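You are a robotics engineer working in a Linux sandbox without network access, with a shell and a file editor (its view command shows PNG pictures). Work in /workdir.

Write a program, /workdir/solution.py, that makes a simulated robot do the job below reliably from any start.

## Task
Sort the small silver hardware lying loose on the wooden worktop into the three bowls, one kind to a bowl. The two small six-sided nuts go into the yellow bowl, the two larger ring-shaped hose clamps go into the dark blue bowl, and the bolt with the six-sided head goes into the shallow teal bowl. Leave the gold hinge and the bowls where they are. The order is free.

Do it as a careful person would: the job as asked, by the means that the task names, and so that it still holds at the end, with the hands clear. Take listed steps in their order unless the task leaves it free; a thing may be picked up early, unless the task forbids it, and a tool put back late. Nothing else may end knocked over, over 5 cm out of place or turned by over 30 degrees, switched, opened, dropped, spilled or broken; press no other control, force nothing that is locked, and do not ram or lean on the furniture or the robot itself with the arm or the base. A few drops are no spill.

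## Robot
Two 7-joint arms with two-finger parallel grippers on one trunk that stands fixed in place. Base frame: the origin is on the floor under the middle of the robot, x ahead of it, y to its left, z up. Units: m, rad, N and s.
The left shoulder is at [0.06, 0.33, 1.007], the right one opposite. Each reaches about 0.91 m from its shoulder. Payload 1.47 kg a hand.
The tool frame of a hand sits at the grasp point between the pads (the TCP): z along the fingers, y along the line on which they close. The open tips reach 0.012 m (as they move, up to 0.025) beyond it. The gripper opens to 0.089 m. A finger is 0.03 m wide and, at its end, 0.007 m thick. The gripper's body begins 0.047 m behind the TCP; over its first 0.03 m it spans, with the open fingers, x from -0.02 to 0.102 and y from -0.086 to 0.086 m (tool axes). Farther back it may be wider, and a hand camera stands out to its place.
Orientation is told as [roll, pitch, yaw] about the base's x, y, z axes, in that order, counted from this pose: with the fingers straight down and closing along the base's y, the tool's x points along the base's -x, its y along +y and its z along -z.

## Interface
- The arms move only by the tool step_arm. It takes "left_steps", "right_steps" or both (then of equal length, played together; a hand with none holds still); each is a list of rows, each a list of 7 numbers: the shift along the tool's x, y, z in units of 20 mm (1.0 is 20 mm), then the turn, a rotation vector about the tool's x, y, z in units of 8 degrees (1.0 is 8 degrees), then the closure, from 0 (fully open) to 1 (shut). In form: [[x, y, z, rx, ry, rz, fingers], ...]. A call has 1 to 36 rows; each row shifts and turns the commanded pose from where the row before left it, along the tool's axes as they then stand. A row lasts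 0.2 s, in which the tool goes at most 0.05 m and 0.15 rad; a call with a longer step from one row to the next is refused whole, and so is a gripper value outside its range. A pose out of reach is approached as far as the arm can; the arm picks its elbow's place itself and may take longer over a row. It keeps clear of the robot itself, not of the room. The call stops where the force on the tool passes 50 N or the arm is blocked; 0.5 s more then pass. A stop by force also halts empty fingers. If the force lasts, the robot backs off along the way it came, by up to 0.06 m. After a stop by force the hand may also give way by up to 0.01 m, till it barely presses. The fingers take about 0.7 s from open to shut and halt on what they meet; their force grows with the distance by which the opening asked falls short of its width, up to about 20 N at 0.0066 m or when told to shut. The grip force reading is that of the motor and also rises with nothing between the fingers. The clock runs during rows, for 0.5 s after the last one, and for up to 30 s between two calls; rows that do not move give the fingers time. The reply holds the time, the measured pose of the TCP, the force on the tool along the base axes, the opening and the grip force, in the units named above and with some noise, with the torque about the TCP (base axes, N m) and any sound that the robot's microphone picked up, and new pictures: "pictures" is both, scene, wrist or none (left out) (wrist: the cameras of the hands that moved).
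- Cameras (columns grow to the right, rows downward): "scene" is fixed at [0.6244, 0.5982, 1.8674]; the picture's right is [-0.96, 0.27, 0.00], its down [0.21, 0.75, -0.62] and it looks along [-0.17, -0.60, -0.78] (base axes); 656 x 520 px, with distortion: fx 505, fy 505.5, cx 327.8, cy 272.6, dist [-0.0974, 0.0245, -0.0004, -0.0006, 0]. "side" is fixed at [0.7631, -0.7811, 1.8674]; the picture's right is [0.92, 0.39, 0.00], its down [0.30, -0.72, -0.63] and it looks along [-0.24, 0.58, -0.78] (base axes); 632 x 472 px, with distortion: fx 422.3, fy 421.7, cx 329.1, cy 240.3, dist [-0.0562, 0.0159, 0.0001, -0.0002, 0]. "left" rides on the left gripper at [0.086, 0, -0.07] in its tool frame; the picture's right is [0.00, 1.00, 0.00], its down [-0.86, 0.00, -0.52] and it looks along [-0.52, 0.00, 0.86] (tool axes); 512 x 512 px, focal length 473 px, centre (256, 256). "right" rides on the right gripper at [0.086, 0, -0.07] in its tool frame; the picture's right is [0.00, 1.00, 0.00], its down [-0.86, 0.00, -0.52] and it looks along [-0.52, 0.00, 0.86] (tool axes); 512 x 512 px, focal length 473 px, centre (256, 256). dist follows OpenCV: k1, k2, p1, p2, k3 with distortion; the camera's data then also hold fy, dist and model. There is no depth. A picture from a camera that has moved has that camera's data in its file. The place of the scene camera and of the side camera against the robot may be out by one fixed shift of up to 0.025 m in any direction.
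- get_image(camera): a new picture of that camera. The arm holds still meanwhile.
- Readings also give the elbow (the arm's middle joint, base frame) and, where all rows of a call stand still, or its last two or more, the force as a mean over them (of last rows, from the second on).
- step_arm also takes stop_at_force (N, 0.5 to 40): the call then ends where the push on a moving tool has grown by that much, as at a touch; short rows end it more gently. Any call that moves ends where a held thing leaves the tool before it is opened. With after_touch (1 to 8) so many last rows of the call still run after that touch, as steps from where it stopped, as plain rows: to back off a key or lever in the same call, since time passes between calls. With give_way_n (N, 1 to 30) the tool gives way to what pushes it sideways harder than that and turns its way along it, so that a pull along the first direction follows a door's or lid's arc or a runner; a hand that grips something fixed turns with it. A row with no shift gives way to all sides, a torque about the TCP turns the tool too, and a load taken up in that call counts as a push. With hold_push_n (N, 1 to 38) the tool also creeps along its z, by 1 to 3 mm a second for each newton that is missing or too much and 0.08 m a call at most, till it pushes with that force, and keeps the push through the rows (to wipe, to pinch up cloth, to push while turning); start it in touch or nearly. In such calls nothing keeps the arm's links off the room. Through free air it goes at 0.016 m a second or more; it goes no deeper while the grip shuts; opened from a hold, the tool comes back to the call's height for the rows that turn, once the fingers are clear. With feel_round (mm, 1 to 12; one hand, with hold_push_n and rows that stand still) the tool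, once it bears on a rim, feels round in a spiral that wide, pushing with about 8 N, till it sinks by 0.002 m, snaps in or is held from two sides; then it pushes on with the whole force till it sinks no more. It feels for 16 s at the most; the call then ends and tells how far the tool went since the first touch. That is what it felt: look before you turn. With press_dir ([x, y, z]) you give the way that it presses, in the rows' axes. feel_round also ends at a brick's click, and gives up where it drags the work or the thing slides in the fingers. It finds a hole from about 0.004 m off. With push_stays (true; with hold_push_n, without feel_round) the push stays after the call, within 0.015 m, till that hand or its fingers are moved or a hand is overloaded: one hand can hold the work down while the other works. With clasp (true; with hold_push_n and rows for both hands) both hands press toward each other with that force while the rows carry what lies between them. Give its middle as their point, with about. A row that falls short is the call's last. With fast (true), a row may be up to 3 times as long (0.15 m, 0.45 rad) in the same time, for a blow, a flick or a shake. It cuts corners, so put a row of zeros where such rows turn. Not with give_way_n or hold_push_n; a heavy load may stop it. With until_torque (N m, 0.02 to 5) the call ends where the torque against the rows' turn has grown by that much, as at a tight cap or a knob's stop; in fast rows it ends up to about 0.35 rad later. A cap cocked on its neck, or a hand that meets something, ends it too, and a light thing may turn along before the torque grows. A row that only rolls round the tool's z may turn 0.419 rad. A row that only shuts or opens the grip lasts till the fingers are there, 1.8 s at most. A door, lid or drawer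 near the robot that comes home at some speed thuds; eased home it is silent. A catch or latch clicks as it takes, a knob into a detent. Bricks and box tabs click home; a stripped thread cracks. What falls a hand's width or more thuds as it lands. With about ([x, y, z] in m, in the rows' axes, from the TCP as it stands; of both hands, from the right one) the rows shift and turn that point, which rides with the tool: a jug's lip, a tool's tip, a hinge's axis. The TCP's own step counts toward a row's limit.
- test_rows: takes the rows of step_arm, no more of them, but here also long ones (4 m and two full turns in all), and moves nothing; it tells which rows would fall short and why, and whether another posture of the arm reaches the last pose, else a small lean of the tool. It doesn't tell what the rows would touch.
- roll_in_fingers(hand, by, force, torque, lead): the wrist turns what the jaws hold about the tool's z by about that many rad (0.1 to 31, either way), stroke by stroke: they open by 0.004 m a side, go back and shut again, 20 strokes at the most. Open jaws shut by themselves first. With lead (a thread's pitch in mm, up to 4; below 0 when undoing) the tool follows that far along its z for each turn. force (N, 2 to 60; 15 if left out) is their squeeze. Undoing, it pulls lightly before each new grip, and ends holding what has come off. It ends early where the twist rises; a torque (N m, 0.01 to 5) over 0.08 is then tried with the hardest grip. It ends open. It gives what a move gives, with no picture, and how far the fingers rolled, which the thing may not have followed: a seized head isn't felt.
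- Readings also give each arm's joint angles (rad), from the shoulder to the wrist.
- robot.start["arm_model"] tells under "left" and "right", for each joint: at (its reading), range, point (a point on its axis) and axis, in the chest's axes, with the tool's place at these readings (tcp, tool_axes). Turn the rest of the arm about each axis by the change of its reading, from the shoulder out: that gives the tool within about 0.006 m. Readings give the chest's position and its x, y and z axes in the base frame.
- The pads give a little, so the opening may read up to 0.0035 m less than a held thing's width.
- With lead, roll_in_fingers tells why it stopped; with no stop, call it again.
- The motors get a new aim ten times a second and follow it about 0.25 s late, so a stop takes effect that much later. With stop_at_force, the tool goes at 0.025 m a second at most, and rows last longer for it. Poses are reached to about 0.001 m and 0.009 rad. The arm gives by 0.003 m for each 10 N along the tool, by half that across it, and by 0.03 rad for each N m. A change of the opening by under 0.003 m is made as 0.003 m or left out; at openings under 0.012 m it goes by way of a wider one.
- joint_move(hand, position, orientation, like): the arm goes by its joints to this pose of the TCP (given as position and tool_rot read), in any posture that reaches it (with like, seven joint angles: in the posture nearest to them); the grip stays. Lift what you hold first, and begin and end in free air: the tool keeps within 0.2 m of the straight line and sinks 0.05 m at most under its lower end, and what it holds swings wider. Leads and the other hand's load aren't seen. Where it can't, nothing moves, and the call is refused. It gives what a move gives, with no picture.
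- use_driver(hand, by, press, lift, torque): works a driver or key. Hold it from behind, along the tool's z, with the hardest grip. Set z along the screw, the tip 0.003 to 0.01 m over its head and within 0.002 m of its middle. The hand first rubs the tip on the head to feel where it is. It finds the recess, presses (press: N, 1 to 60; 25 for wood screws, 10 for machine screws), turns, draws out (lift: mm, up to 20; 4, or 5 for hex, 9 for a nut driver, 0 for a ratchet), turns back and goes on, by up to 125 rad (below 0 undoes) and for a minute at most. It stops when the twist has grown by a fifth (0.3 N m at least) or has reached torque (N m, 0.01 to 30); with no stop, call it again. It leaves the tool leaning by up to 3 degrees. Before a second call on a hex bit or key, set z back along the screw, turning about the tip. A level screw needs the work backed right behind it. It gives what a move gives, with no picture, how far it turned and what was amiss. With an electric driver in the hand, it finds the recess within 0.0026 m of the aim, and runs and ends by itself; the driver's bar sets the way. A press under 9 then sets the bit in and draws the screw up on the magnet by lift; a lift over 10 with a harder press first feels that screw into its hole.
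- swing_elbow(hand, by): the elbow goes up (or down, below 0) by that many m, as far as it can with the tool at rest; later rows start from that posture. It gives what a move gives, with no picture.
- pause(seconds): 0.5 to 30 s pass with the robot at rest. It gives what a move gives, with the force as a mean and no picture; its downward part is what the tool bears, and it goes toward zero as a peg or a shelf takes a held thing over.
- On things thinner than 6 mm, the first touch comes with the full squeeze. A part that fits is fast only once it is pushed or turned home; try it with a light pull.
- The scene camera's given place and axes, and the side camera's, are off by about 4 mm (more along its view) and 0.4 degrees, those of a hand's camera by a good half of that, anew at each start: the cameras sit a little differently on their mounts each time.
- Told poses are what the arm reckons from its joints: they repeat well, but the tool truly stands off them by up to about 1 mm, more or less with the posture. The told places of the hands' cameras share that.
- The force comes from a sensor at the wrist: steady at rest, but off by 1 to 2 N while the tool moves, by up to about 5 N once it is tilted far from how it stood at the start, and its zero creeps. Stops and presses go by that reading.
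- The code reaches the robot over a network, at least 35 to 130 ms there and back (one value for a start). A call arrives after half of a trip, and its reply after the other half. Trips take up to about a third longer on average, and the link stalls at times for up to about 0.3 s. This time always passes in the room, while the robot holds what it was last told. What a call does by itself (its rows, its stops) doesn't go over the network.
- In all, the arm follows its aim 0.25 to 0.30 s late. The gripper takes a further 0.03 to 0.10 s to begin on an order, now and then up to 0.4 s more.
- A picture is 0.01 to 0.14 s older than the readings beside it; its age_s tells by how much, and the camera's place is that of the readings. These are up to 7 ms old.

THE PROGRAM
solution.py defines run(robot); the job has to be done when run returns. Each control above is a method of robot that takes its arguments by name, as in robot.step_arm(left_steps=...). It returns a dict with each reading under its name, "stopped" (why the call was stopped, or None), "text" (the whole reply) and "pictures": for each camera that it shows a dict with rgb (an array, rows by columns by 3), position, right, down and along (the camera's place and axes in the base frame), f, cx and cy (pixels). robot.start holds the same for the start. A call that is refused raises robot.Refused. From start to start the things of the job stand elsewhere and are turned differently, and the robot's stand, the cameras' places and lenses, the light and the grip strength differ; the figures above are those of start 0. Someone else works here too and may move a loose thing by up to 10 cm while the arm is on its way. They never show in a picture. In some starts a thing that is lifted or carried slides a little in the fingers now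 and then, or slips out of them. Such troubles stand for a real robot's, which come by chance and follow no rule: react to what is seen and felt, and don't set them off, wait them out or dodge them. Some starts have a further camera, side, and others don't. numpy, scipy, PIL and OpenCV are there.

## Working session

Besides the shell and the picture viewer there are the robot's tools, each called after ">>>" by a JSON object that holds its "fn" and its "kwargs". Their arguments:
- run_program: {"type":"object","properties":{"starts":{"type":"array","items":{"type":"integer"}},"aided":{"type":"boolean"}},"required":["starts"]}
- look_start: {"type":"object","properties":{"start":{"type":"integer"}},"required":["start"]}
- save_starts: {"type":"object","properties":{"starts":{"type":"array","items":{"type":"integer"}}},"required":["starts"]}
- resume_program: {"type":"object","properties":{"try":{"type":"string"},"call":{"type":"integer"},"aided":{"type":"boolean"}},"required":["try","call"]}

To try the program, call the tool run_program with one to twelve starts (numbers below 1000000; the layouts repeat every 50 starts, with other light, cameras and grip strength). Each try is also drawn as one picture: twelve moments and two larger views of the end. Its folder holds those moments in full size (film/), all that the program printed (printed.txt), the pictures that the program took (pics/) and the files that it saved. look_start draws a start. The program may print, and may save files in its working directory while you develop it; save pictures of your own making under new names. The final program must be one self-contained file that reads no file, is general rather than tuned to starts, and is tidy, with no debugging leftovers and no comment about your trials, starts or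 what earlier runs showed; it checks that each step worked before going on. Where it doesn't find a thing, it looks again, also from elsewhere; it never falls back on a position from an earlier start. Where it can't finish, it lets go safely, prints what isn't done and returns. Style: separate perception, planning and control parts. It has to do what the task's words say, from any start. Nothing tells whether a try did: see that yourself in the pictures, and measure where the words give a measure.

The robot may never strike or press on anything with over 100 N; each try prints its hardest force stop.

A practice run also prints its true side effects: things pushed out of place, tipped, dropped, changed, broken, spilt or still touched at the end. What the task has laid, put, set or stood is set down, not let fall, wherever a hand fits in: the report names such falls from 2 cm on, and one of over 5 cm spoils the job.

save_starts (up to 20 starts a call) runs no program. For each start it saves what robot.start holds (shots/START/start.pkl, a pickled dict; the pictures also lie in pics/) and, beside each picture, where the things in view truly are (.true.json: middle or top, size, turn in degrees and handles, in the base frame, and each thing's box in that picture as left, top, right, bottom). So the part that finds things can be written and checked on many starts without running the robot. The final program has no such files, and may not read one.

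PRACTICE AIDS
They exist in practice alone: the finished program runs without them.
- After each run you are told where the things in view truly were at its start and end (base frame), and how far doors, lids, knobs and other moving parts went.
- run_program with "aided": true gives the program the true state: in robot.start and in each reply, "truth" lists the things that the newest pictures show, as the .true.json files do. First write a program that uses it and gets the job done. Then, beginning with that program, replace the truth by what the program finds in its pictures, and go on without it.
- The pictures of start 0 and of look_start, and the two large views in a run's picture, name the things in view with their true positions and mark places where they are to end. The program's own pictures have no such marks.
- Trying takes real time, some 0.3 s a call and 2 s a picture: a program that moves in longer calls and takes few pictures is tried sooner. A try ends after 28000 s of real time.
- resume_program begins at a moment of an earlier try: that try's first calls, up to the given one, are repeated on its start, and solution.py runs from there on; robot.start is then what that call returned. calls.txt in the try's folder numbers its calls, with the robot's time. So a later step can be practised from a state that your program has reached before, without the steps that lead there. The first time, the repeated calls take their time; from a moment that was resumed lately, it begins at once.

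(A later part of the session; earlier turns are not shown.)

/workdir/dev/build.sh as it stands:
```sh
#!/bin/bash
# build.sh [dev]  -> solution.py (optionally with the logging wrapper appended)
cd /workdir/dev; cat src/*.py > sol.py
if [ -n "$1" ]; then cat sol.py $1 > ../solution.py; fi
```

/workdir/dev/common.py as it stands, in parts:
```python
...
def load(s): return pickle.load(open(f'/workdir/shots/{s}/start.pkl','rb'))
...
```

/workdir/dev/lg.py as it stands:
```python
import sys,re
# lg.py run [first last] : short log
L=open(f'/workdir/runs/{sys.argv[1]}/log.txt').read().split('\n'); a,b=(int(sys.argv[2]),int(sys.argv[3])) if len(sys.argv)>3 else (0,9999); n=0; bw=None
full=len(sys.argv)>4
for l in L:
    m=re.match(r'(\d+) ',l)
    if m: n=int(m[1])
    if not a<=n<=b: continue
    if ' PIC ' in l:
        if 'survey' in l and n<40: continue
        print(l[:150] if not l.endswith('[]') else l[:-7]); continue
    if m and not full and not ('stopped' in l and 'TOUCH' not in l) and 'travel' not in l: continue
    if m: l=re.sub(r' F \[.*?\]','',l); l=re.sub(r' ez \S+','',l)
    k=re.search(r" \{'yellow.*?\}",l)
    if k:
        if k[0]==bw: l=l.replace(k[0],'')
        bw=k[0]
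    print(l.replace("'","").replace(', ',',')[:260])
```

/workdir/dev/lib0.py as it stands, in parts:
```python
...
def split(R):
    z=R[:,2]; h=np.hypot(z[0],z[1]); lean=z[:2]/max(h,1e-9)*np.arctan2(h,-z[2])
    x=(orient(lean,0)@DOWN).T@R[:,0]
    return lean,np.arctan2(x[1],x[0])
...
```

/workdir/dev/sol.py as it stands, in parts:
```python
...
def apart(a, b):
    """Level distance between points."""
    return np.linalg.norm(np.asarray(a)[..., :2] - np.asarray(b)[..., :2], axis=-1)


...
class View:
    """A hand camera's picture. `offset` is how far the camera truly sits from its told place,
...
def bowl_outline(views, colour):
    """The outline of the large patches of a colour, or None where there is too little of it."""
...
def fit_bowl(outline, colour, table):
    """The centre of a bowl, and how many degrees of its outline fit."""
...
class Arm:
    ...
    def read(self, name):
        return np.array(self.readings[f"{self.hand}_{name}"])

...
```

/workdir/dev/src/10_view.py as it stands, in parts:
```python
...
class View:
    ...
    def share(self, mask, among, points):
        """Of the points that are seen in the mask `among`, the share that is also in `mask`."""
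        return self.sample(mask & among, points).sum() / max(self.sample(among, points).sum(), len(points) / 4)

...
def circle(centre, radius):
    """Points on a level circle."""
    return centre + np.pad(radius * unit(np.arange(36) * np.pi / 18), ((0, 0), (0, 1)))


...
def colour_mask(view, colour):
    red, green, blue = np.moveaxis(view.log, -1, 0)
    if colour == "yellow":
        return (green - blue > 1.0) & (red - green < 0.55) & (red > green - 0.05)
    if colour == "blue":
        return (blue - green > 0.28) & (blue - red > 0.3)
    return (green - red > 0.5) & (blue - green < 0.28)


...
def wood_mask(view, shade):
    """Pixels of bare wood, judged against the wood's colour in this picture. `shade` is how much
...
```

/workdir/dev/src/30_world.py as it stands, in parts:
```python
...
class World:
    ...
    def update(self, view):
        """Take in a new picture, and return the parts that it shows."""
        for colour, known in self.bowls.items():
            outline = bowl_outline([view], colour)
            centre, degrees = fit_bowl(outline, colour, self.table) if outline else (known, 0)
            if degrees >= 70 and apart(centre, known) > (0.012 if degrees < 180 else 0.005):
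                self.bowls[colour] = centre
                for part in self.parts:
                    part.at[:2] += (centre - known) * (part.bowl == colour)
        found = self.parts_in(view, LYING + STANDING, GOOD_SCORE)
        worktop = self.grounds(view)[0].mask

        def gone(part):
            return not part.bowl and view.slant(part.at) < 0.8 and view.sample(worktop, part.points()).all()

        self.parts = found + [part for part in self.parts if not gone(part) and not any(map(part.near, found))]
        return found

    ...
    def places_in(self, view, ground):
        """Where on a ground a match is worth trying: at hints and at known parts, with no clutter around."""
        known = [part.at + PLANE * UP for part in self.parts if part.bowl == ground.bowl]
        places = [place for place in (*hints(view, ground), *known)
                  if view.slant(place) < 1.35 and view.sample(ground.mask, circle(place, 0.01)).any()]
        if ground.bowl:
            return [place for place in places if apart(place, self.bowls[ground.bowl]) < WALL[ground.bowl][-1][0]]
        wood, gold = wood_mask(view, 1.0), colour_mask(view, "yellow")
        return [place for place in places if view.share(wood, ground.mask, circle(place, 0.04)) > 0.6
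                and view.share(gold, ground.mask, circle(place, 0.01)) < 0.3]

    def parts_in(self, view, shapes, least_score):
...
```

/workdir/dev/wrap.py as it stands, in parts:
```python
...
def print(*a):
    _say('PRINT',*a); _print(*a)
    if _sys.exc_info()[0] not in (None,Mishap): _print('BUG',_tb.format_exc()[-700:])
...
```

View /workdir/dev/a.png

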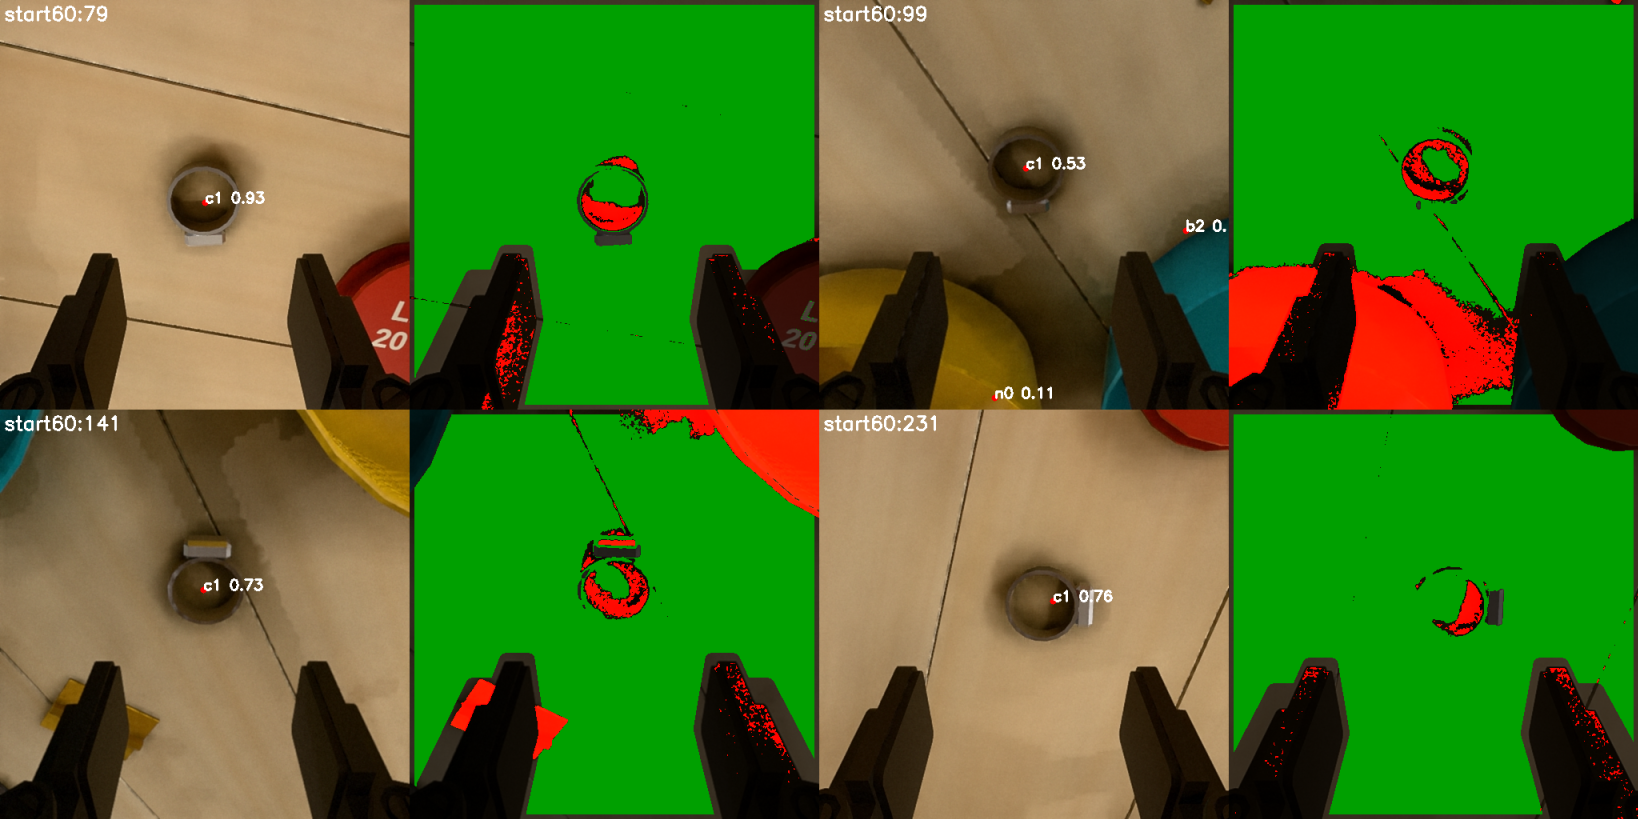

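```bash
cd /workdir/dev; cat > t12.py <<'E'
from mkset import *
import sol
old=sol.colour_mask
def variant(c,th):
    def f(view,colour):
        if colour!='yellow': return old(view,colour)
        r,g,b=np.moveaxis(view.log,-1,0); G,B=np.exp(g)-8,np.exp(b)-8
        return (np.log((G+c)/(B+c))>th)&(r-g<.55)&(r>g-.05)
    return f
VAR=[(8,1.0),(8,1.2),(30,.8),(40,.7),(40,.8),(80,.45),(80,.55)]
def one(run):
    L=[e for e in pickle.load(open(f'/workdir/runs/{run}/log.pkl','rb'))]; w=[e for e in L if e['n']<0][0]; off=w['offsets']; B=dict(w['world']['bowls']); out=[]
    for e in L:
        if e['n']<0 or e['tag'].endswith('set_down') or ('survey' in e['tag'] and e['n']>32): continue
        for t in e['truth']:
            if t['name'] in('dog bowl','water pan'): B['teal' if t['name']=='water pan' else min(('yellow','blue'),key=lambda c:apart(B[c],t['centre']))]=np.array(t['centre'][:2])
        wd=e['state'][e['cam']+'_width']; v=View(e['pic'],off[e['cam']],wd,e['tag'].endswith(('put','put/look_at')) and wd<.05)
        for k,c in [(i,'yellow') for i in range(len(VAR))]+[(-1,'blue'),(-2,'teal')]:
            sol.colour_mask=variant(*VAR[k]); o=bowl_outline([v],c)
            if o: x,d=fit_bowl(o,c,.94); out.append((k,run,e['n'],d,float(apart(x,B[c]))))
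    return out
if __name__=='__main__':
    O=sum(mp.Pool(2).map(one,[os.path.basename(p) for a in sys.argv[1:] for p in sorted(glob.glob(f'/workdir/runs/{a}'))],1),[]); pickle.dump(O,open('B.pkl','wb'))
    for k in range(-2,len(VAR)):
        Q=np.array([o[3:] for o in O if o[0]==k]); 
        print(VAR[k] if k>=0 else ('blue','teal')[-1-k],*[f"[{a}-{b}: n{((Q[:,0]>=a)&(Q[:,0]<b)).sum()} "+' '.join(str(((Q[:,0]>=a)&(Q[:,0]<b)&(Q[:,1]>x)).sum()) for x in (.005,.012,.02))+']' for a,b in((70,100),(100,180),(180,400))])
E
time python t12.py '01[123]_*' '010_start1*'
```

```text
teal [70-100: n52 8 0 0] [100-180: n86 4 0 0] [180-400: n133 0 0 0]
blue [70-100: n49 11 3 0] [100-180: n96 9 0 0] [180-400: n111 0 0 0]
(8, 1.0) [70-100: n85 33 11 3] [100-180: n75 10 3 0] [180-400: n97 0 0 0]
(8, 1.2) [70-100: n70 23 2 0] [100-180: n85 11 0 0] [180-400: n100 0 0 0]
(30, 0.8) [70-100: n72 10 0 0] [100-180: n88 3 0 0] [180-400: n102 0 0 0]
(40, 0.7) [70-100: n71 8 0 0] [100-180: n87 2 0 0] [180-400: n104 0 0 0]
(40, 0.8) [70-100: n68 11 0 0] [100-180: n87 10 0 0] [180-400: n102 0 0 0]
(80, 0.45) [70-100: n69 3 0 0] [100-180: n91 4 0 0] [180-400: n104 0 0 0]
(80, 0.55) [70-100: n68 12 3 3] [100-180: n85 8 0 0] [180-400: n102 0 0 0]
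real	1m31.680s
user	2m56.420s
sys	0m1.830s
```

```bash
cd /workdir/dev; python - <<'E'
p='src/30_world.py'; s=open(p).read()
s=s.replace('''        wood, gold = wood_mask(view, 1.0), colour_mask(view, "yellow")
        return [place for place in places if view.share(wood, ground.mask, circle(place, 0.04)) > 0.6
                and view.share(gold, ground.mask, circle(place, 0.01)) < 0.3]
''','''        wood = wood_mask(view, 1.0)
        return [place for place in places if view.share(wood, ground.mask, circle(place, 0.04)) > 0.6]
''')
s=s.replace("if degrees >= 70 and apart(centre, known) > (0.012 if degrees < 180 else 0.005):","if degrees >= 70 and apart(centre, known) > np.interp(degrees, (70, 180), (0.025, 0.005)):")
open(p,'w').write(s)
p='src/10_view.py'; s=open(p).read()
s=s.replace("return (green - blue > 1.0) & (red - green < 0.55)","return (np.exp(green) > 2 * np.exp(blue) + 32) & (red - green < 0.55)")
open(p,'w').write(s)
E
./build.sh; python lg.py 013_start57 | grep -E "DROP|CHOOSE|PRINT|SURVEY|^[0-9]+ look_at PIC|sight" | cut -c1-130 | awk '/DROP clamp/{d=1} d' | head -60 | tail -48
```

```text
   CHOOSE 17.4 (left,[(clamp1,[0.6319,0.3279],204,0.58,None)],blue)
94 line_up/sight PIC [('hinge', [0.89, 0.298, 0.945], -60.0, 0)]
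PRINT Mishap: the clamp is not where it was.
   CHOOSE 15.9 (left,[(clamp1,[0.6322,0.328],-156,0.65,None)],blue)
98 line_up/sight
101 line_up/sight
104 line_up/sight
PRINT Mishap: the clamp is not where it was.
   CHOOSE 16.4 (right,[(clamp1,[0.759,-0.3709],199,0.59,None)],blue)
109 line_up/sight
112 line_up/sight
115 line_up/sight
   DROP clamp [ 0.7147 -0.2968  1.0655]
126 look_at PIC [('clamp', [0.725, -0.295, 0.946], -129.0, 0)]
PRINT Mishap: the part slipped out of the right hand.
   CHOOSE 17.9 (right,[(clamp1,[0.7274,-0.2933],230,0.58,None)],blue)
128 line_up/sight
131 line_up/sight
134 line_up/sight
   DROP clamp [ 0.6814 -0.2552  1.0648]
145 look_at PIC [('clamp', [0.715, -0.229, 0.946], -89.0, 0)]
PRINT Mishap: the part slipped out of the right hand.
   CHOOSE 14.9 (right,[(nut0,[0.6287,-0.1048],156,0.94,blue)],yellow)
147 line_up/sight
150 line_up/sight
   DROP nut [ 0.619  -0.0786  1.0655]
160 look_at PIC [('nut', [0.675, 0.146, 0.954], -117.0, 90), ('bowl', [0.63, 0.149, 0.975], 0.0, 0), ('nut', [0.657, 0.002, 0.95],
PRINT Mishap: the part slipped out of the right hand.
   CHOOSE 2.2 (left,[(nut3,[0.6583,0.0003],121,0.3,None)],yellow)
163 line_up/sight PIC [('hinge', [0.89, 0.298, 0.945], -60.0, 0)]
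166 line_up/sight
169 line_up/sight
PRINT Mishap: the nut is not where it was.
   CHOOSE 1.8 (right,[(bolt2,[0.8342,-0.3944],18,0.52,None)],teal)
174 line_up/sight
177 line_up/sight
   DROP bolt [ 0.7978 -0.0835  1.0654]
187 look_at PIC [('bolt', [0.837, -0.14, 0.949], 92.0, 30)]
PRINT Mishap: the part slipped out of the right hand.
   CHOOSE 2.8 (right,[(bolt2,[0.8379,-0.1404],88,0.45,None)],teal)
189 line_up/sight
192 line_up/sight
200 look_at PIC [('bolt', [0.846, -0.126, 0.949], 91.0, 30)]
PRINT Mishap: the fingers missed the bolt.
   CHOOSE 3.5 (left,[(clamp1,[0.6326,0.3277],201,0.6,None)],blue)
203 line_up/sight PIC [('hinge', [0.89, 0.298, 0.945], -60.0, 0)]
206 line_up/sight
209 line_up/sight
```

```bash
cd /workdir/dev; for r in 56 57 58 59; do python - $r <<'E'
import sys,re
L=open(f'/workdir/runs/013_start{sys.argv[1]}/log.txt').read().split('\n')
for i,l in enumerate(L):
    if 'missed' in l:
        for m in L[i-22:i]:
            if re.search('GRASP|TOUCH [-0-9]|look_at PIC',m) or ('SEEN' in m and m is [x for x in L[i-22:i-4] if 'SEEN' in x][-1]): print(m.replace("'",'').split('{yellow')[0][:150])
            elif 'pick/set_fingers' in m: print('  w',m.split(' w ')[1].split()[0],end='')
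        k=re.search(r'missed the (\w+)',l)[1]; print('  truth',[re.search(r"\('%s'.*?\)"%k,m)[0] for m in L[:i-6] if ' PIC' in m and f"('{k}'" in m][-1]); print()
E
done
```

```text
150 look_at PIC [(bolt, [0.782, -0.139, 0.945], -68.0, 147), (pan, [0.861, -0.008, 0.968], -90.0, 0)]
   SEEN 0.3 [(bolt2, [0.7816, -0.1415], -75, 0.5, None)] 
   GRASP 1.2 {at: [0.7683, -0.1447, 0.9675], lean: [0.43, 0.14], spin: 0.31, op: 0.057, cost: 1.63}
   TOUCH 0.002
  w 0.0072  w 0.0572163 look_at PIC [(bolt, [0.793, -0.152, 0.945], -65.0, 147)]
  truth ('bolt', [0.782, -0.139, 0.945], -68.0, 147)

187 look_at PIC [(bolt, [0.837, -0.14, 0.949], 92.0, 30)]
   SEEN 0.5 [(bolt2, [0.8389, -0.1407], 450, 0.51, None)] 
   GRASP 1.2 {at: [0.8334, -0.1437, 0.9728], lean: [0.46, 0.13], spin: -0.04, op: 0.057, cost: 1.66}
   TOUCH -0.0002
  w 0.0076  w 0.0568200 look_at PIC [(bolt, [0.846, -0.126, 0.949], 91.0, 30)]
  truth ('bolt', [0.837, -0.14, 0.949], 92.0, 30)

   SEEN 0.2 [(clamp4, [0.4206, 0.446], 3, 0.49, None)] 
   GRASP 0.9 {at: [0.4226, 0.4461, 0.9656], lean: [0.0, 0.0], spin: 0.05, op: 0.03, cost: 0.04}
   TOUCH 0.0011
  w 0.0  w 0.03221 look_at PIC []
  truth ('clamp', [0.539, -0.062, 0.95], -151.0, 0)

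   SEEN 0.3 [(clamp4, [0.7142, 0.4466], -181, 0.42, None)] 
   GRASP 2.7 {at: [0.7122, 0.4467, 0.9656], lean: [0.0, 0.0], spin: -0.02, op: 0.03, cost: 0.04}
   TOUCH 0.0011
  w 0.0  w 0.03242 look_at PIC []
  truth ('clamp', [0.539, -0.062, 0.95], -151.0, 0)

160 look_at PIC [(nut, [0.454, 0.055, 0.949], -108.0, 0), (clamp, [0.475, -0.098, 0.95], -154.0, 180), (clamp, [0.507, -0.12, 0.95], 53.0, 0)]
   SEEN 0.3 [(bolt2, [0.6292, -0.1492], -170, 0.58, None)] 
   GRASP 11.8 {at: [0.6341, -0.1568, 0.9711], lean: [0.17, 0.29], spin: 0.59, op: 0.027, cost: 3.42}
   TOUCH 0.0003
  w 0.0  w 0.0268173 look_at PIC [(bolt, [0.634, -0.15, 0.949], -139.0, 30)]
  truth ('bolt', [0.631, -0.148, 0.949], -175.0, 30)
```

```bash
cd /workdir/dev; ls; wc -l src/*.py; cat src/00_head.py src/10_view.py
```

```text
B.pkl
C.pkl
O.pkl
X.pkl
a.png
b.png
build.sh
c.png
common.py
drop.py
ev.py
ev2.py
ev3.py
ev4.py
ev5.py
ev6.py
ev7.py
ex1.py
ex2.py
ex3.py
ex4.py
ex5.py
grip.png
lg.py
lib0.py
mis.py
mkset.py
old_20_parts.py
old_sol.py
sc0.png
sc12.png
sc18.png
sc6.png
set
set.pkl
sol.py
src
t1.py
t10.py
t11.py
t12.py
t2.py
t2p.py
t3.py
t4.py
t5.py
t6.py
t7.py
t8.py
t9.py
v1.py
v2.py
v3.py
v4.py
v5.py
v6.py
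v7.py
v8.py
wrap.py
  171 src/00_head.py
  273 src/10_view.py
  245 src/20_parts.py
  109 src/30_world.py
  243 src/40_plan.py
  131 src/50_control.py
  279 src/60_task.py
 1451 total
"""Sort two nuts, two hose clamps and a bolt from the worktop into three coloured bowls.

Perception: the hand cameras give the worktop, the bowls, the clutter and the parts.
Planning:   reachable, collision-free poses and routes for looking, gripping and setting down.
Control:    straight tool moves, guarded touches and the fingers.
Task:       survey, then look / grip / carry / set down part by part, checking each step.
"""
from collections import Counter
from contextlib import contextmanager, suppress
from dataclasses import dataclass, field
from functools import cached_property, lru_cache
from itertools import product

import cv2
import numpy as np
from scipy import fft, ndimage, optimize
from scipy.spatial.transform import Rotation

HANDS = ("left", "right")
UP = np.array([0.0, 0.0, 1.0])

# The job: how many parts there are of each kind, and the bowl that takes them.
COUNT = Counter(nut=2, clamp=2, bolt=1)
GOAL = {"nut": "yellow", "clamp": "blue", "bolt": "teal"}

# Outer walls of the bowls from foot to rim, as (radius, height); their floors are flat.
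DEEP_WALL = ((0.076, 0.000), (0.088, 0.012), (0.099, 0.070))
SHALLOW_WALL = ((0.102, 0.000), (0.107, 0.008), (0.1235, 0.056))
WALL = {"yellow": DEEP_WALL, "blue": DEEP_WALL, "teal": SHALLOW_WALL}
BOWL_THICKNESS = 0.004

# The grid on which other things on the worktop are mapped, and how high it goes.
CELL = 0.008
CLUTTER_HEIGHT = 0.24

# The hand, in its tool frame.
CAMERA_AT = np.array([0.0855, 0.0, -0.0701])
CAMERA_AXES = np.array([[0.0, 1.0, 0.0], [-0.8559, 0.0, -0.5172], [-0.5172, 0.0, 0.8559]])
FULL_OPENING = 0.0888
PAD_HALF_WIDTH = 0.015
PAD_THICKNESS = 0.007
BODY_BOXES = np.array([
    [[-0.024, -0.052, -0.085], [0.030, 0.052, -0.046]],
    [[-0.038, -0.052, -0.160], [0.038, 0.052, -0.085]],
    [[-0.057, -0.016, -0.119], [0.000, 0.016, -0.081]],
    [[0.030, -0.008, -0.128], [0.090, 0.008, -0.085]],
    [[0.079, -0.016, -0.097], [0.110, 0.016, -0.064]],
])

# The arm: its wrist joint lies behind the TCP and off the tool's axis, toward the shoulder.
UPPER_ARM, FOREARM, LINK_RADIUS = 0.298, 0.351, 0.05
WRIST_BACK, WRIST_ASIDE = 0.247, 0.076
MOST_REACH = 0.92       # level distance from the shoulder
MOST_LEAN = 1.2         # of the tool from straight down
MOST_TURN = 2.2         # of the camera from pointing away from the shoulder

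# How the work is done.
SURVEYS = (             # rows of (camera x, camera z, lean) and columns of (left y, right y)
    (((0.52, 1.38, 0.54), (0.70, 1.36, 0.75), (0.56, 1.38, 1.12)), ((0.56, -0.10), (0.34, -0.34), (0.10, -0.56))),
    (((0.46, 1.34, 0.60), (0.62, 1.34, 0.60), (0.70, 1.36, 1.00)), ((0.56, 0.0), (0.44, -0.22), (0.22, -0.44), (0.0, -0.56))),
)
GOOD_SCORE = 0.3        # of a match that counts as a part
FAIR_SCORE = 0.18       # of one that confirms a known part, or is worth a closer look
SAME_PLACE = 0.018      # within which two sightings are of one thing
TRAVEL_HEIGHT = 0.125   # of the TCP over the worktop
TIP_GAP = 0.0012        # under the fingertips as they grip
RELEASE_PLAY = 0.014    # by which the fingers open to let go
TOUCH_FORCE = 3.0
MOVES = 16              # after each survey
TRIES = 5               # at one place


# =====================================================================================
# Geometry
# =====================================================================================

def unit(angle):
    return np.stack([np.cos(angle), np.sin(angle)], axis=-1)


def wrap(angle, period=2 * np.pi):
    return (angle + period / 2) % period - period / 2


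def bearing(vector):
    return float(np.arctan2(vector[1], vector[0]))


def direction(vector):
    return vector / max(np.linalg.norm(vector), 1e-12)


def turned(points, angle):
    """Points turned about the z axis."""
    return points @ cv2.Rodrigues(angle * UP)[0].T


def apart(a, b):
    """Level distance between points."""
    return np.linalg.norm(np.asarray(a)[..., :2] - np.asarray(b)[..., :2], axis=-1)


def off_segment(points, a, b):
    """Distance of points from the segment between a and b."""
    along = np.clip((points - a) @ (b - a) / ((b - a) @ (b - a)), 0.0, 1.0)
    return np.linalg.norm(points - a - along[:, None] * (b - a), axis=1)


def tool_axes(lean, spin):
    """Axes of a tool that points down with its camera at bearing `spin` and is then tipped so
    that its fingers point toward the level vector `lean`, by as many rad as that is long."""
    cos, sin = np.cos(spin), np.sin(spin)
    tipped = cv2.Rodrigues(np.array([lean[1], -lean[0], 0.0]))[0]
    return tipped @ np.array([[cos, sin, 0.0], [sin, -cos, 0.0], [0.0, 0.0, -1.0]])


@dataclass
class Pose:
    """A pose of the TCP; see tool_axes."""
    at: np.ndarray
    lean: np.ndarray
    spin: float

    def __post_init__(self):
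        self.at, self.lean = np.array(self.at, float), np.array(self.lean, float)
        self.axes = tool_axes(self.lean, self.spin)

    @staticmethod
    def from_axes(at, axes):
        level = np.hypot(*axes[:2, 2])
        lean = axes[:2, 2] / max(level, 1e-9) * np.arctan2(level, -axes[2, 2])
        x = tool_axes(lean, 0.0).T @ axes[:, 0]
        return Pose(at, lean, np.arctan2(-x[1], x[0]))

    def shifted(self, by):
        return Pose(self.at + by, self.lean, self.spin)

    def point(self, local):
        return self.at + np.asarray(local) @ self.axes.T

    def local(self, points):
        return (points - self.at) @ self.axes

    def toward(self, goal, step, turn):
        """Poses from here to the goal that are at most `step` m and `turn` rad apart."""
        shift, tip, spin = goal.at - self.at, goal.lean - self.lean, goal.spin - self.spin
        count = int(max(np.linalg.norm(shift) / step, (np.linalg.norm(tip) + abs(spin)) / turn)) + 1
        return [Pose(self.at + t * shift, self.lean + t * tip, self.spin + t * spin)
                for t in np.arange(1, count + 1) / count]


def tip_reach(opening):
    """How far the fingertips stand beyond the TCP: they swing on links 0.055 m long."""
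    return np.sqrt(0.055 ** 2 - (opening / 2 - 0.009) ** 2) - 0.030


def finger_boxes(opening):
    """One finger from its tip to its knuckle, as (low, high) corners in the tool frame."""
    boxes = np.array([
        [[-PAD_HALF_WIDTH, 0.0, -0.011], [PAD_HALF_WIDTH, PAD_THICKNESS, 0.0]],
        [[-PAD_HALF_WIDTH, 0.0, -0.042], [PAD_HALF_WIDTH, 0.0135, -0.011]],
        [[-0.013, -0.002, -0.072], [0.013, 0.022, -0.042]],
        [[-0.008, 0.022, -0.080], [0.008, 0.036, -0.049]],
        [[-0.008, 0.036, -0.088], [0.008, 0.051, -0.058]],
    ])
    return boxes + [0.0, opening / 2, tip_reach(opening)]


def box_corners(box):
    return np.array([[x, y, z] for x in box[:, 0] for y in box[:, 1] for z in box[:, 2]])


# =====================================================================================
# Perception: pictures
# =====================================================================================

class View:
    """A hand camera's picture. `offset` is how far the camera truly sits from its told place,
    along the picture's right, down and viewing direction."""

    def __init__(self, picture, offset, opening, loaded=False):
        self.rgb = np.ascontiguousarray(picture["rgb"], dtype=np.uint8)
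        self.axes = np.array([picture[name] for name in ("right", "down", "along")], float)
        self.origin = np.asarray(picture["position"], float) + offset @ self.axes
        self.focal, self.centre = picture["f"], np.array([picture["cx"], picture["cy"]])
        self.log = np.log(cv2.GaussianBlur(self.rgb.astype(np.float32), (0, 0), 0.7) + 8.0)
        self.open = self._past_fingers(offset, opening, loaded)

    def _past_fingers(self, offset, opening, loaded):
        """The pixels that neither the fingers nor their load hide."""
        mask = np.full(self.rgb.shape[:2], 255, np.uint8)
        load = [np.array([[-0.04, 0.0, 0.0], [0.03, opening / 2, 0.034]])] if loaded else []
        for box, side in product([*finger_boxes(opening), *load], (1, -1)):
            pixels = hand_pixels(box_corners(box) * [1, side, 1], offset, self.focal, self.centre)
            cv2.fillConvexPoly(mask, cv2.convexHull(pixels.astype(np.int32)), 0)
        return cv2.erode(mask, disc(6), borderValue=0) > 0

    def pixels(self, points):
        local = (np.asarray(points) - self.origin) @ self.axes.T
        return self.centre + self.focal * local[..., :2] / np.maximum(local[..., 2:], 1e-6)

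    def rays(self, pixels):
        flat = (np.asarray(pixels, float) - self.centre) / self.focal
        return flat @ self.axes[:2] + self.axes[2]

    def on_plane(self, pixels, z):
        rays = self.rays(pixels)
        return self.origin + rays * (z - self.origin[2]) / np.minimum(rays[..., 2:], -1e-3)

    def slant(self, point):
        """How far the line of sight to a point runs sideways for each unit down."""
        return apart(point, self.origin) / (self.origin[2] - point[2])

    def sample(self, mask, points):
        """The mask's value where the points are seen; False outside the picture."""
        column, row = np.moveaxis(np.rint(np.clip(self.pixels(points), -1, 1e4)).astype(int), -1, 0)
        inside = (column >= 0) & (row >= 0) & (column < mask.shape[1]) & (row < mask.shape[0])
        return inside & mask[np.where(inside, row, 0), np.where(inside, column, 0)]

    def share(self, mask, among, points):
        """Of the points that are seen in the mask `among`, the share that is also in `mask`."""
        return self.sample(mask & among, points).sum() / max(self.sample(among, points).sum(), len(points) / 4)

    def silhouette(self, points):
        """The pixels that a convex thing with these points covers."""
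        mask = np.zeros(self.rgb.shape[:2], np.uint8)
        points = points[(points - self.origin) @ self.axes[2] > 0.02]
        if len(points):
            cv2.fillConvexPoly(mask, cv2.convexHull(self.pixels(points).astype(np.int32)), 1)
        return mask > 0

    def from_above(self, image, grid):
        """The image resampled at a grid of points in space."""
        pixels = self.pixels(grid).astype(np.float32)
        return cv2.remap(image, pixels[..., 0], pixels[..., 1], cv2.INTER_LINEAR,
                         borderMode=cv2.BORDER_REPLICATE)


def disc(radius):
    return cv2.getStructuringElement(cv2.MORPH_ELLIPSE, (2 * radius + 1, 2 * radius + 1))


def opened(mask, radius):
    return cv2.morphologyEx(mask.astype(np.uint8), cv2.MORPH_OPEN, disc(radius)) > 0


def grown(mask, radius):
    return cv2.dilate(mask.astype(np.uint8), disc(radius)) > 0


def level_grid(xs, ys, z):
    """Points on a level plane, with x along the columns and y along the rows."""
    x, y = np.meshgrid(xs, ys)
    return np.stack([x, y, np.full_like(x, z)], axis=-1)


def circle(centre, radius):
    """Points on a level circle."""
    return centre + np.pad(radius * unit(np.arange(36) * np.pi / 18), ((0, 0), (0, 1)))


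def hand_pixels(points, offset, focal, centre):
    """Where points of the tool frame appear in that hand's own camera."""
    local = (points - CAMERA_AT) @ CAMERA_AXES.T - np.asarray(offset)[..., None, :]
    return centre + focal * local[..., :2] / local[..., 2:]


def camera_offset(pictures, opening):
    """How far a hand camera sits from its told place, found from the outline of the open fingers,
    which is the one thing that stays dark in all of its pictures."""
    brightest = np.max([p["rgb"].max(axis=2) for p in pictures], axis=0).astype(np.float32)
    finger = 1.0 - np.clip((brightest - 45.0) / 60.0, 0.0, 1.0)
    focal, centre = pictures[0]["f"], np.array([pictures[0]["cx"], pictures[0]["cy"]])
    y, z, x = opening / 2, tip_reach(opening), PAD_HALF_WIDTH
    edges = [((x - 0.004, y, z), (0.004 - x, y, z), (0, 0.0004, 0)),
             ((-x, y, z - 0.004), (-x, y, z - 0.012), (0.0004, 0, 0)),
             ((x, y + 0.002, z), (x, y + 0.004, z), (-0.0004, 0, -0.0004))]
    outline = np.vstack([np.linspace(a, b, 12) for a, b, _ in edges])
    inward = np.repeat([d for _, _, d in edges], 12, axis=0)
    outline += 2 * inward                       # blur eats into a dark outline
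    outline, inward = (np.vstack([v, v * [1, -1, 1]]) for v in (outline, inward))

    def contrast(offsets, band):
        def darkness(points):
            pixels = hand_pixels(points, offsets, focal, centre)
            return ndimage.map_coordinates(finger, [pixels[..., 1], pixels[..., 0]], order=1, mode="nearest")
        return sum(darkness(outline + k * inward) - darkness(outline - k * inward)
                   for k in (band / 2, band)).mean(axis=-1) / 2

    offset = np.zeros(3)
    for step, band in ((0.001, 4.0), (0.0002, 1.0)):
        steps = np.arange(-10, 11) * step
        offsets = offset + np.stack(np.meshgrid(steps, steps, steps * 1.5), axis=-1).reshape(-1, 3)
        scores = contrast(offsets, band)
        offset = offsets[np.argmax(scores)]
    return offset if scores.max() > 0.4 else np.zeros(3)


# =====================================================================================
# Perception: bowls, worktop and clutter
# =====================================================================================

def colour_mask(view, colour):
    red, green, blue = np.moveaxis(view.log, -1, 0)
    if colour == "yellow":
        return (np.exp(green) > 2 * np.exp(blue) + 32) & (red - green < 0.55) & (red > green - 0.05)
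    if colour == "blue":
        return (blue - green > 0.28) & (blue - red > 0.3)
    return (green - red > 0.5) & (blue - green < 0.28)


def tinted(view, colour):
    """Pixels that may belong to a bowl of that colour, even where glare makes it pale."""
    red, green, blue = np.moveaxis(view.log, -1, 0)
    if colour == "yellow":
        return (green - blue > 0.6) & (red > green - 0.05)
    if colour == "blue":
        return (blue - green > 0.1) & (green - red < 2 * (blue - green) + 0.1)
    return (green - red > 0.2) & (blue - green < 0.28)


@dataclass
class Outline:
    """Lines of sight that graze a bowl, and beside each one that passes a little inside it."""
    origins: np.ndarray
    rays: np.ndarray
    inner: np.ndarray

    def at_height(self, z, inner=False):
        rays = self.inner if inner else self.rays
        return self.origins[:, :2] + rays[:, :2] * (z - self.origins[:, 2:]) / rays[:, 2:]

    def misses(self, colour, centre, table):
        """By how much each line passes outside a bowl that stands at `centre`."""
        return np.min([apart(self.at_height(table + h), centre) - r for r, h in WALL[colour]], axis=0)

    def vote(self, colour, table):
        """The centre that most of the outline agrees on, and how many points do."""
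        radius, height = WALL[colour][-1]
        edge = self.at_height(table + height)
        inward = self.at_height(table + height, inner=True) - edge
        centres = edge + radius * inward / np.linalg.norm(inward, axis=1, keepdims=True)
        votes = (apart(centres[::2, None], centres[None]) < 0.015).sum(axis=1)
        return centres[::2][np.argmax(votes)], votes.max()


def bowl_outline(views, colour):
    """The outline of the large patches of a colour, or None where there is too little of it."""
    found = []
    for view in views:
        mask = ndimage.binary_fill_holes(opened(colour_mask(view, colour), 2)).astype(np.uint8)
        soft = cv2.GaussianBlur(mask.astype(np.float32), (0, 0), 5)
        slope = np.dstack([cv2.Sobel(soft, -1, 1, 0), cv2.Sobel(soft, -1, 0, 1)])
        for contour in cv2.findContours(mask, cv2.RETR_EXTERNAL, cv2.CHAIN_APPROX_NONE)[0]:
            if cv2.contourArea(contour) > 6000:
                pixels = contour[::5, 0]
                pixels = pixels[view.open[pixels[:, 1], pixels[:, 0]]]
                inward = slope[pixels[:, 1], pixels[:, 0]]
                inward /= np.linalg.norm(inward, axis=1, keepdims=True) + 1e-9
                rows = np.hstack([np.tile(view.origin, (len(pixels), 1)),
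                                  view.rays(pixels), view.rays(pixels + inward)])
                found.extend(rows[(rows[:, 5] < -0.3) & inward.any(axis=1)])
    return Outline(*np.hsplit(np.array(found), 3)) if len(found) >= 30 else None


def fit_bowl(outline, colour, table):
    """The centre of a bowl, and how many degrees of its outline fit."""
    def misses(centre):
        return outline.misses(colour, centre, table)

    centre = optimize.least_squares(misses, outline.vote(colour, table)[0], loss="cauchy", f_scale=0.002).x
    arc = outline.at_height(table + WALL[colour][-1][1])[np.abs(misses(centre)) < 0.004] - centre
    return centre, 10 * len(np.unique(np.arctan2(arc[:, 1], arc[:, 0]) // np.radians(10)))


def worktop_height(outlines, lowest, highest):
    """The height of the plane on which the bowls stand, from their rims seen from several places."""
    table = max(np.arange(lowest, highest, 0.015),
                key=lambda z: sum(outline.vote(colour, z)[1] for colour, outline in outlines.items()))

    def misses(values):
        return np.concatenate([outline.misses(colour, values[2 * i:2 * i + 2], values[-1])
                               for i, (colour, outline) in enumerate(outlines.items())])

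    guess = np.concatenate([outline.vote(colour, table)[0] for colour, outline in outlines.items()] + [[table]])
    return optimize.least_squares(misses, guess, loss="cauchy", f_scale=0.002).x[-1]


def wall_points(colour, centre, table, inset=0.0):
    """Points all over the outer wall of a bowl, or so far inside it."""
    radii, heights = np.transpose(np.subtract(WALL[colour], (inset, 0.0)))
    ring = unit(np.linspace(0, 2 * np.pi, 90, endpoint=False))
    return np.vstack([np.column_stack([centre + np.interp(h, heights, radii) * ring, np.full(90, table + h)])
                      for h in np.linspace(0, heights[-1], 9)])


def wood_mask(view, shade):
    """Pixels of bare wood, judged against the wood's colour in this picture. `shade` is how much
    darker they may be, as the logarithm of a ratio."""
    red, green, blue = np.moveaxis(view.log, -1, 0)
    warm, yellow = red - green, green - blue
    likely = view.open & (warm > 0.03) & (warm < 0.35) & (yellow > 0.1) & (yellow < 0.5) & (green > 4.6)
    if likely.mean() < 0.02:
        return likely
    warm, yellow, light = (channel - np.median(channel[likely]) for channel in (warm, yellow, green))
    return view.open & (warm > -0.3) & (warm < 0.3) & (yellow > -0.14) & (yellow < 0.6) & (light > -shade)


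def front_edge(views, table):
    """The x at which the worktop begins: the line with bright wood behind it and none before."""
    xs = np.arange(0.15, 0.8, 0.004)
    grid = level_grid(xs, np.arange(-0.6, 0.6, 0.004), table)
    steps = 0
    for view in views:
        wood, seen = view.sample(wood_mask(view, 0.3), grid), view.sample(view.open, grid)
        steps += (seen[:, 4:] & seen[:, :-4]) * (wood[:, 4:].astype(int) - wood[:, :-4])
    return xs[2 + np.argmax(ndimage.uniform_filter1d(steps.sum(axis=0), 3))]


def find_clutter(views, table, front, bowls):
    """Points that fill whatever stands on the worktop besides the bowls: the columns that begin
    on something other than wood, up to where any picture sees the worktop through them."""
    flat, foreign = [], []
    for view in views:
        dark = (view.rgb.max(axis=2) < 95) & (np.ptp(view.log, axis=2) < 0.7)
        wood = cv2.morphologyEx(wood_mask(view, 1.0).astype(np.uint8), cv2.MORPH_CLOSE, disc(2)) > 0
        mat = grown(opened(dark & view.open, 25), 6)
        bowl = np.any([view.silhouette(wall_points(c, at, table)) for c, at in bowls.items()], axis=0)
        flat.append(opened(wood | mat, 3))
        foreign.append(opened(view.open & ~wood & ~dark & ~grown(bowl, 8), 2))

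    def in_any(masks, points):
        return np.any([view.sample(mask, points) for view, mask in zip(views, masks)], axis=0)

    grid = level_grid(np.arange(front + 0.015, 1.2, CELL), np.arange(-0.85, 0.85, CELL), table + CELL / 2)
    taken = in_any(foreign, grid) & ~in_any(flat, grid)
    for colour, centre in bowls.items():
        taken &= apart(grid, centre) > WALL[colour][-1][0] + 0.015
    columns, points = grid[taken & grown(opened(taken, 2), 4)], []
    for _ in range(int(CLUTTER_HEIGHT / CELL)):
        columns = columns[~in_any(flat, columns) & in_any(foreign, columns)]
        points.append(columns)
        columns = columns + CELL * UP
    return np.vstack(points)
```

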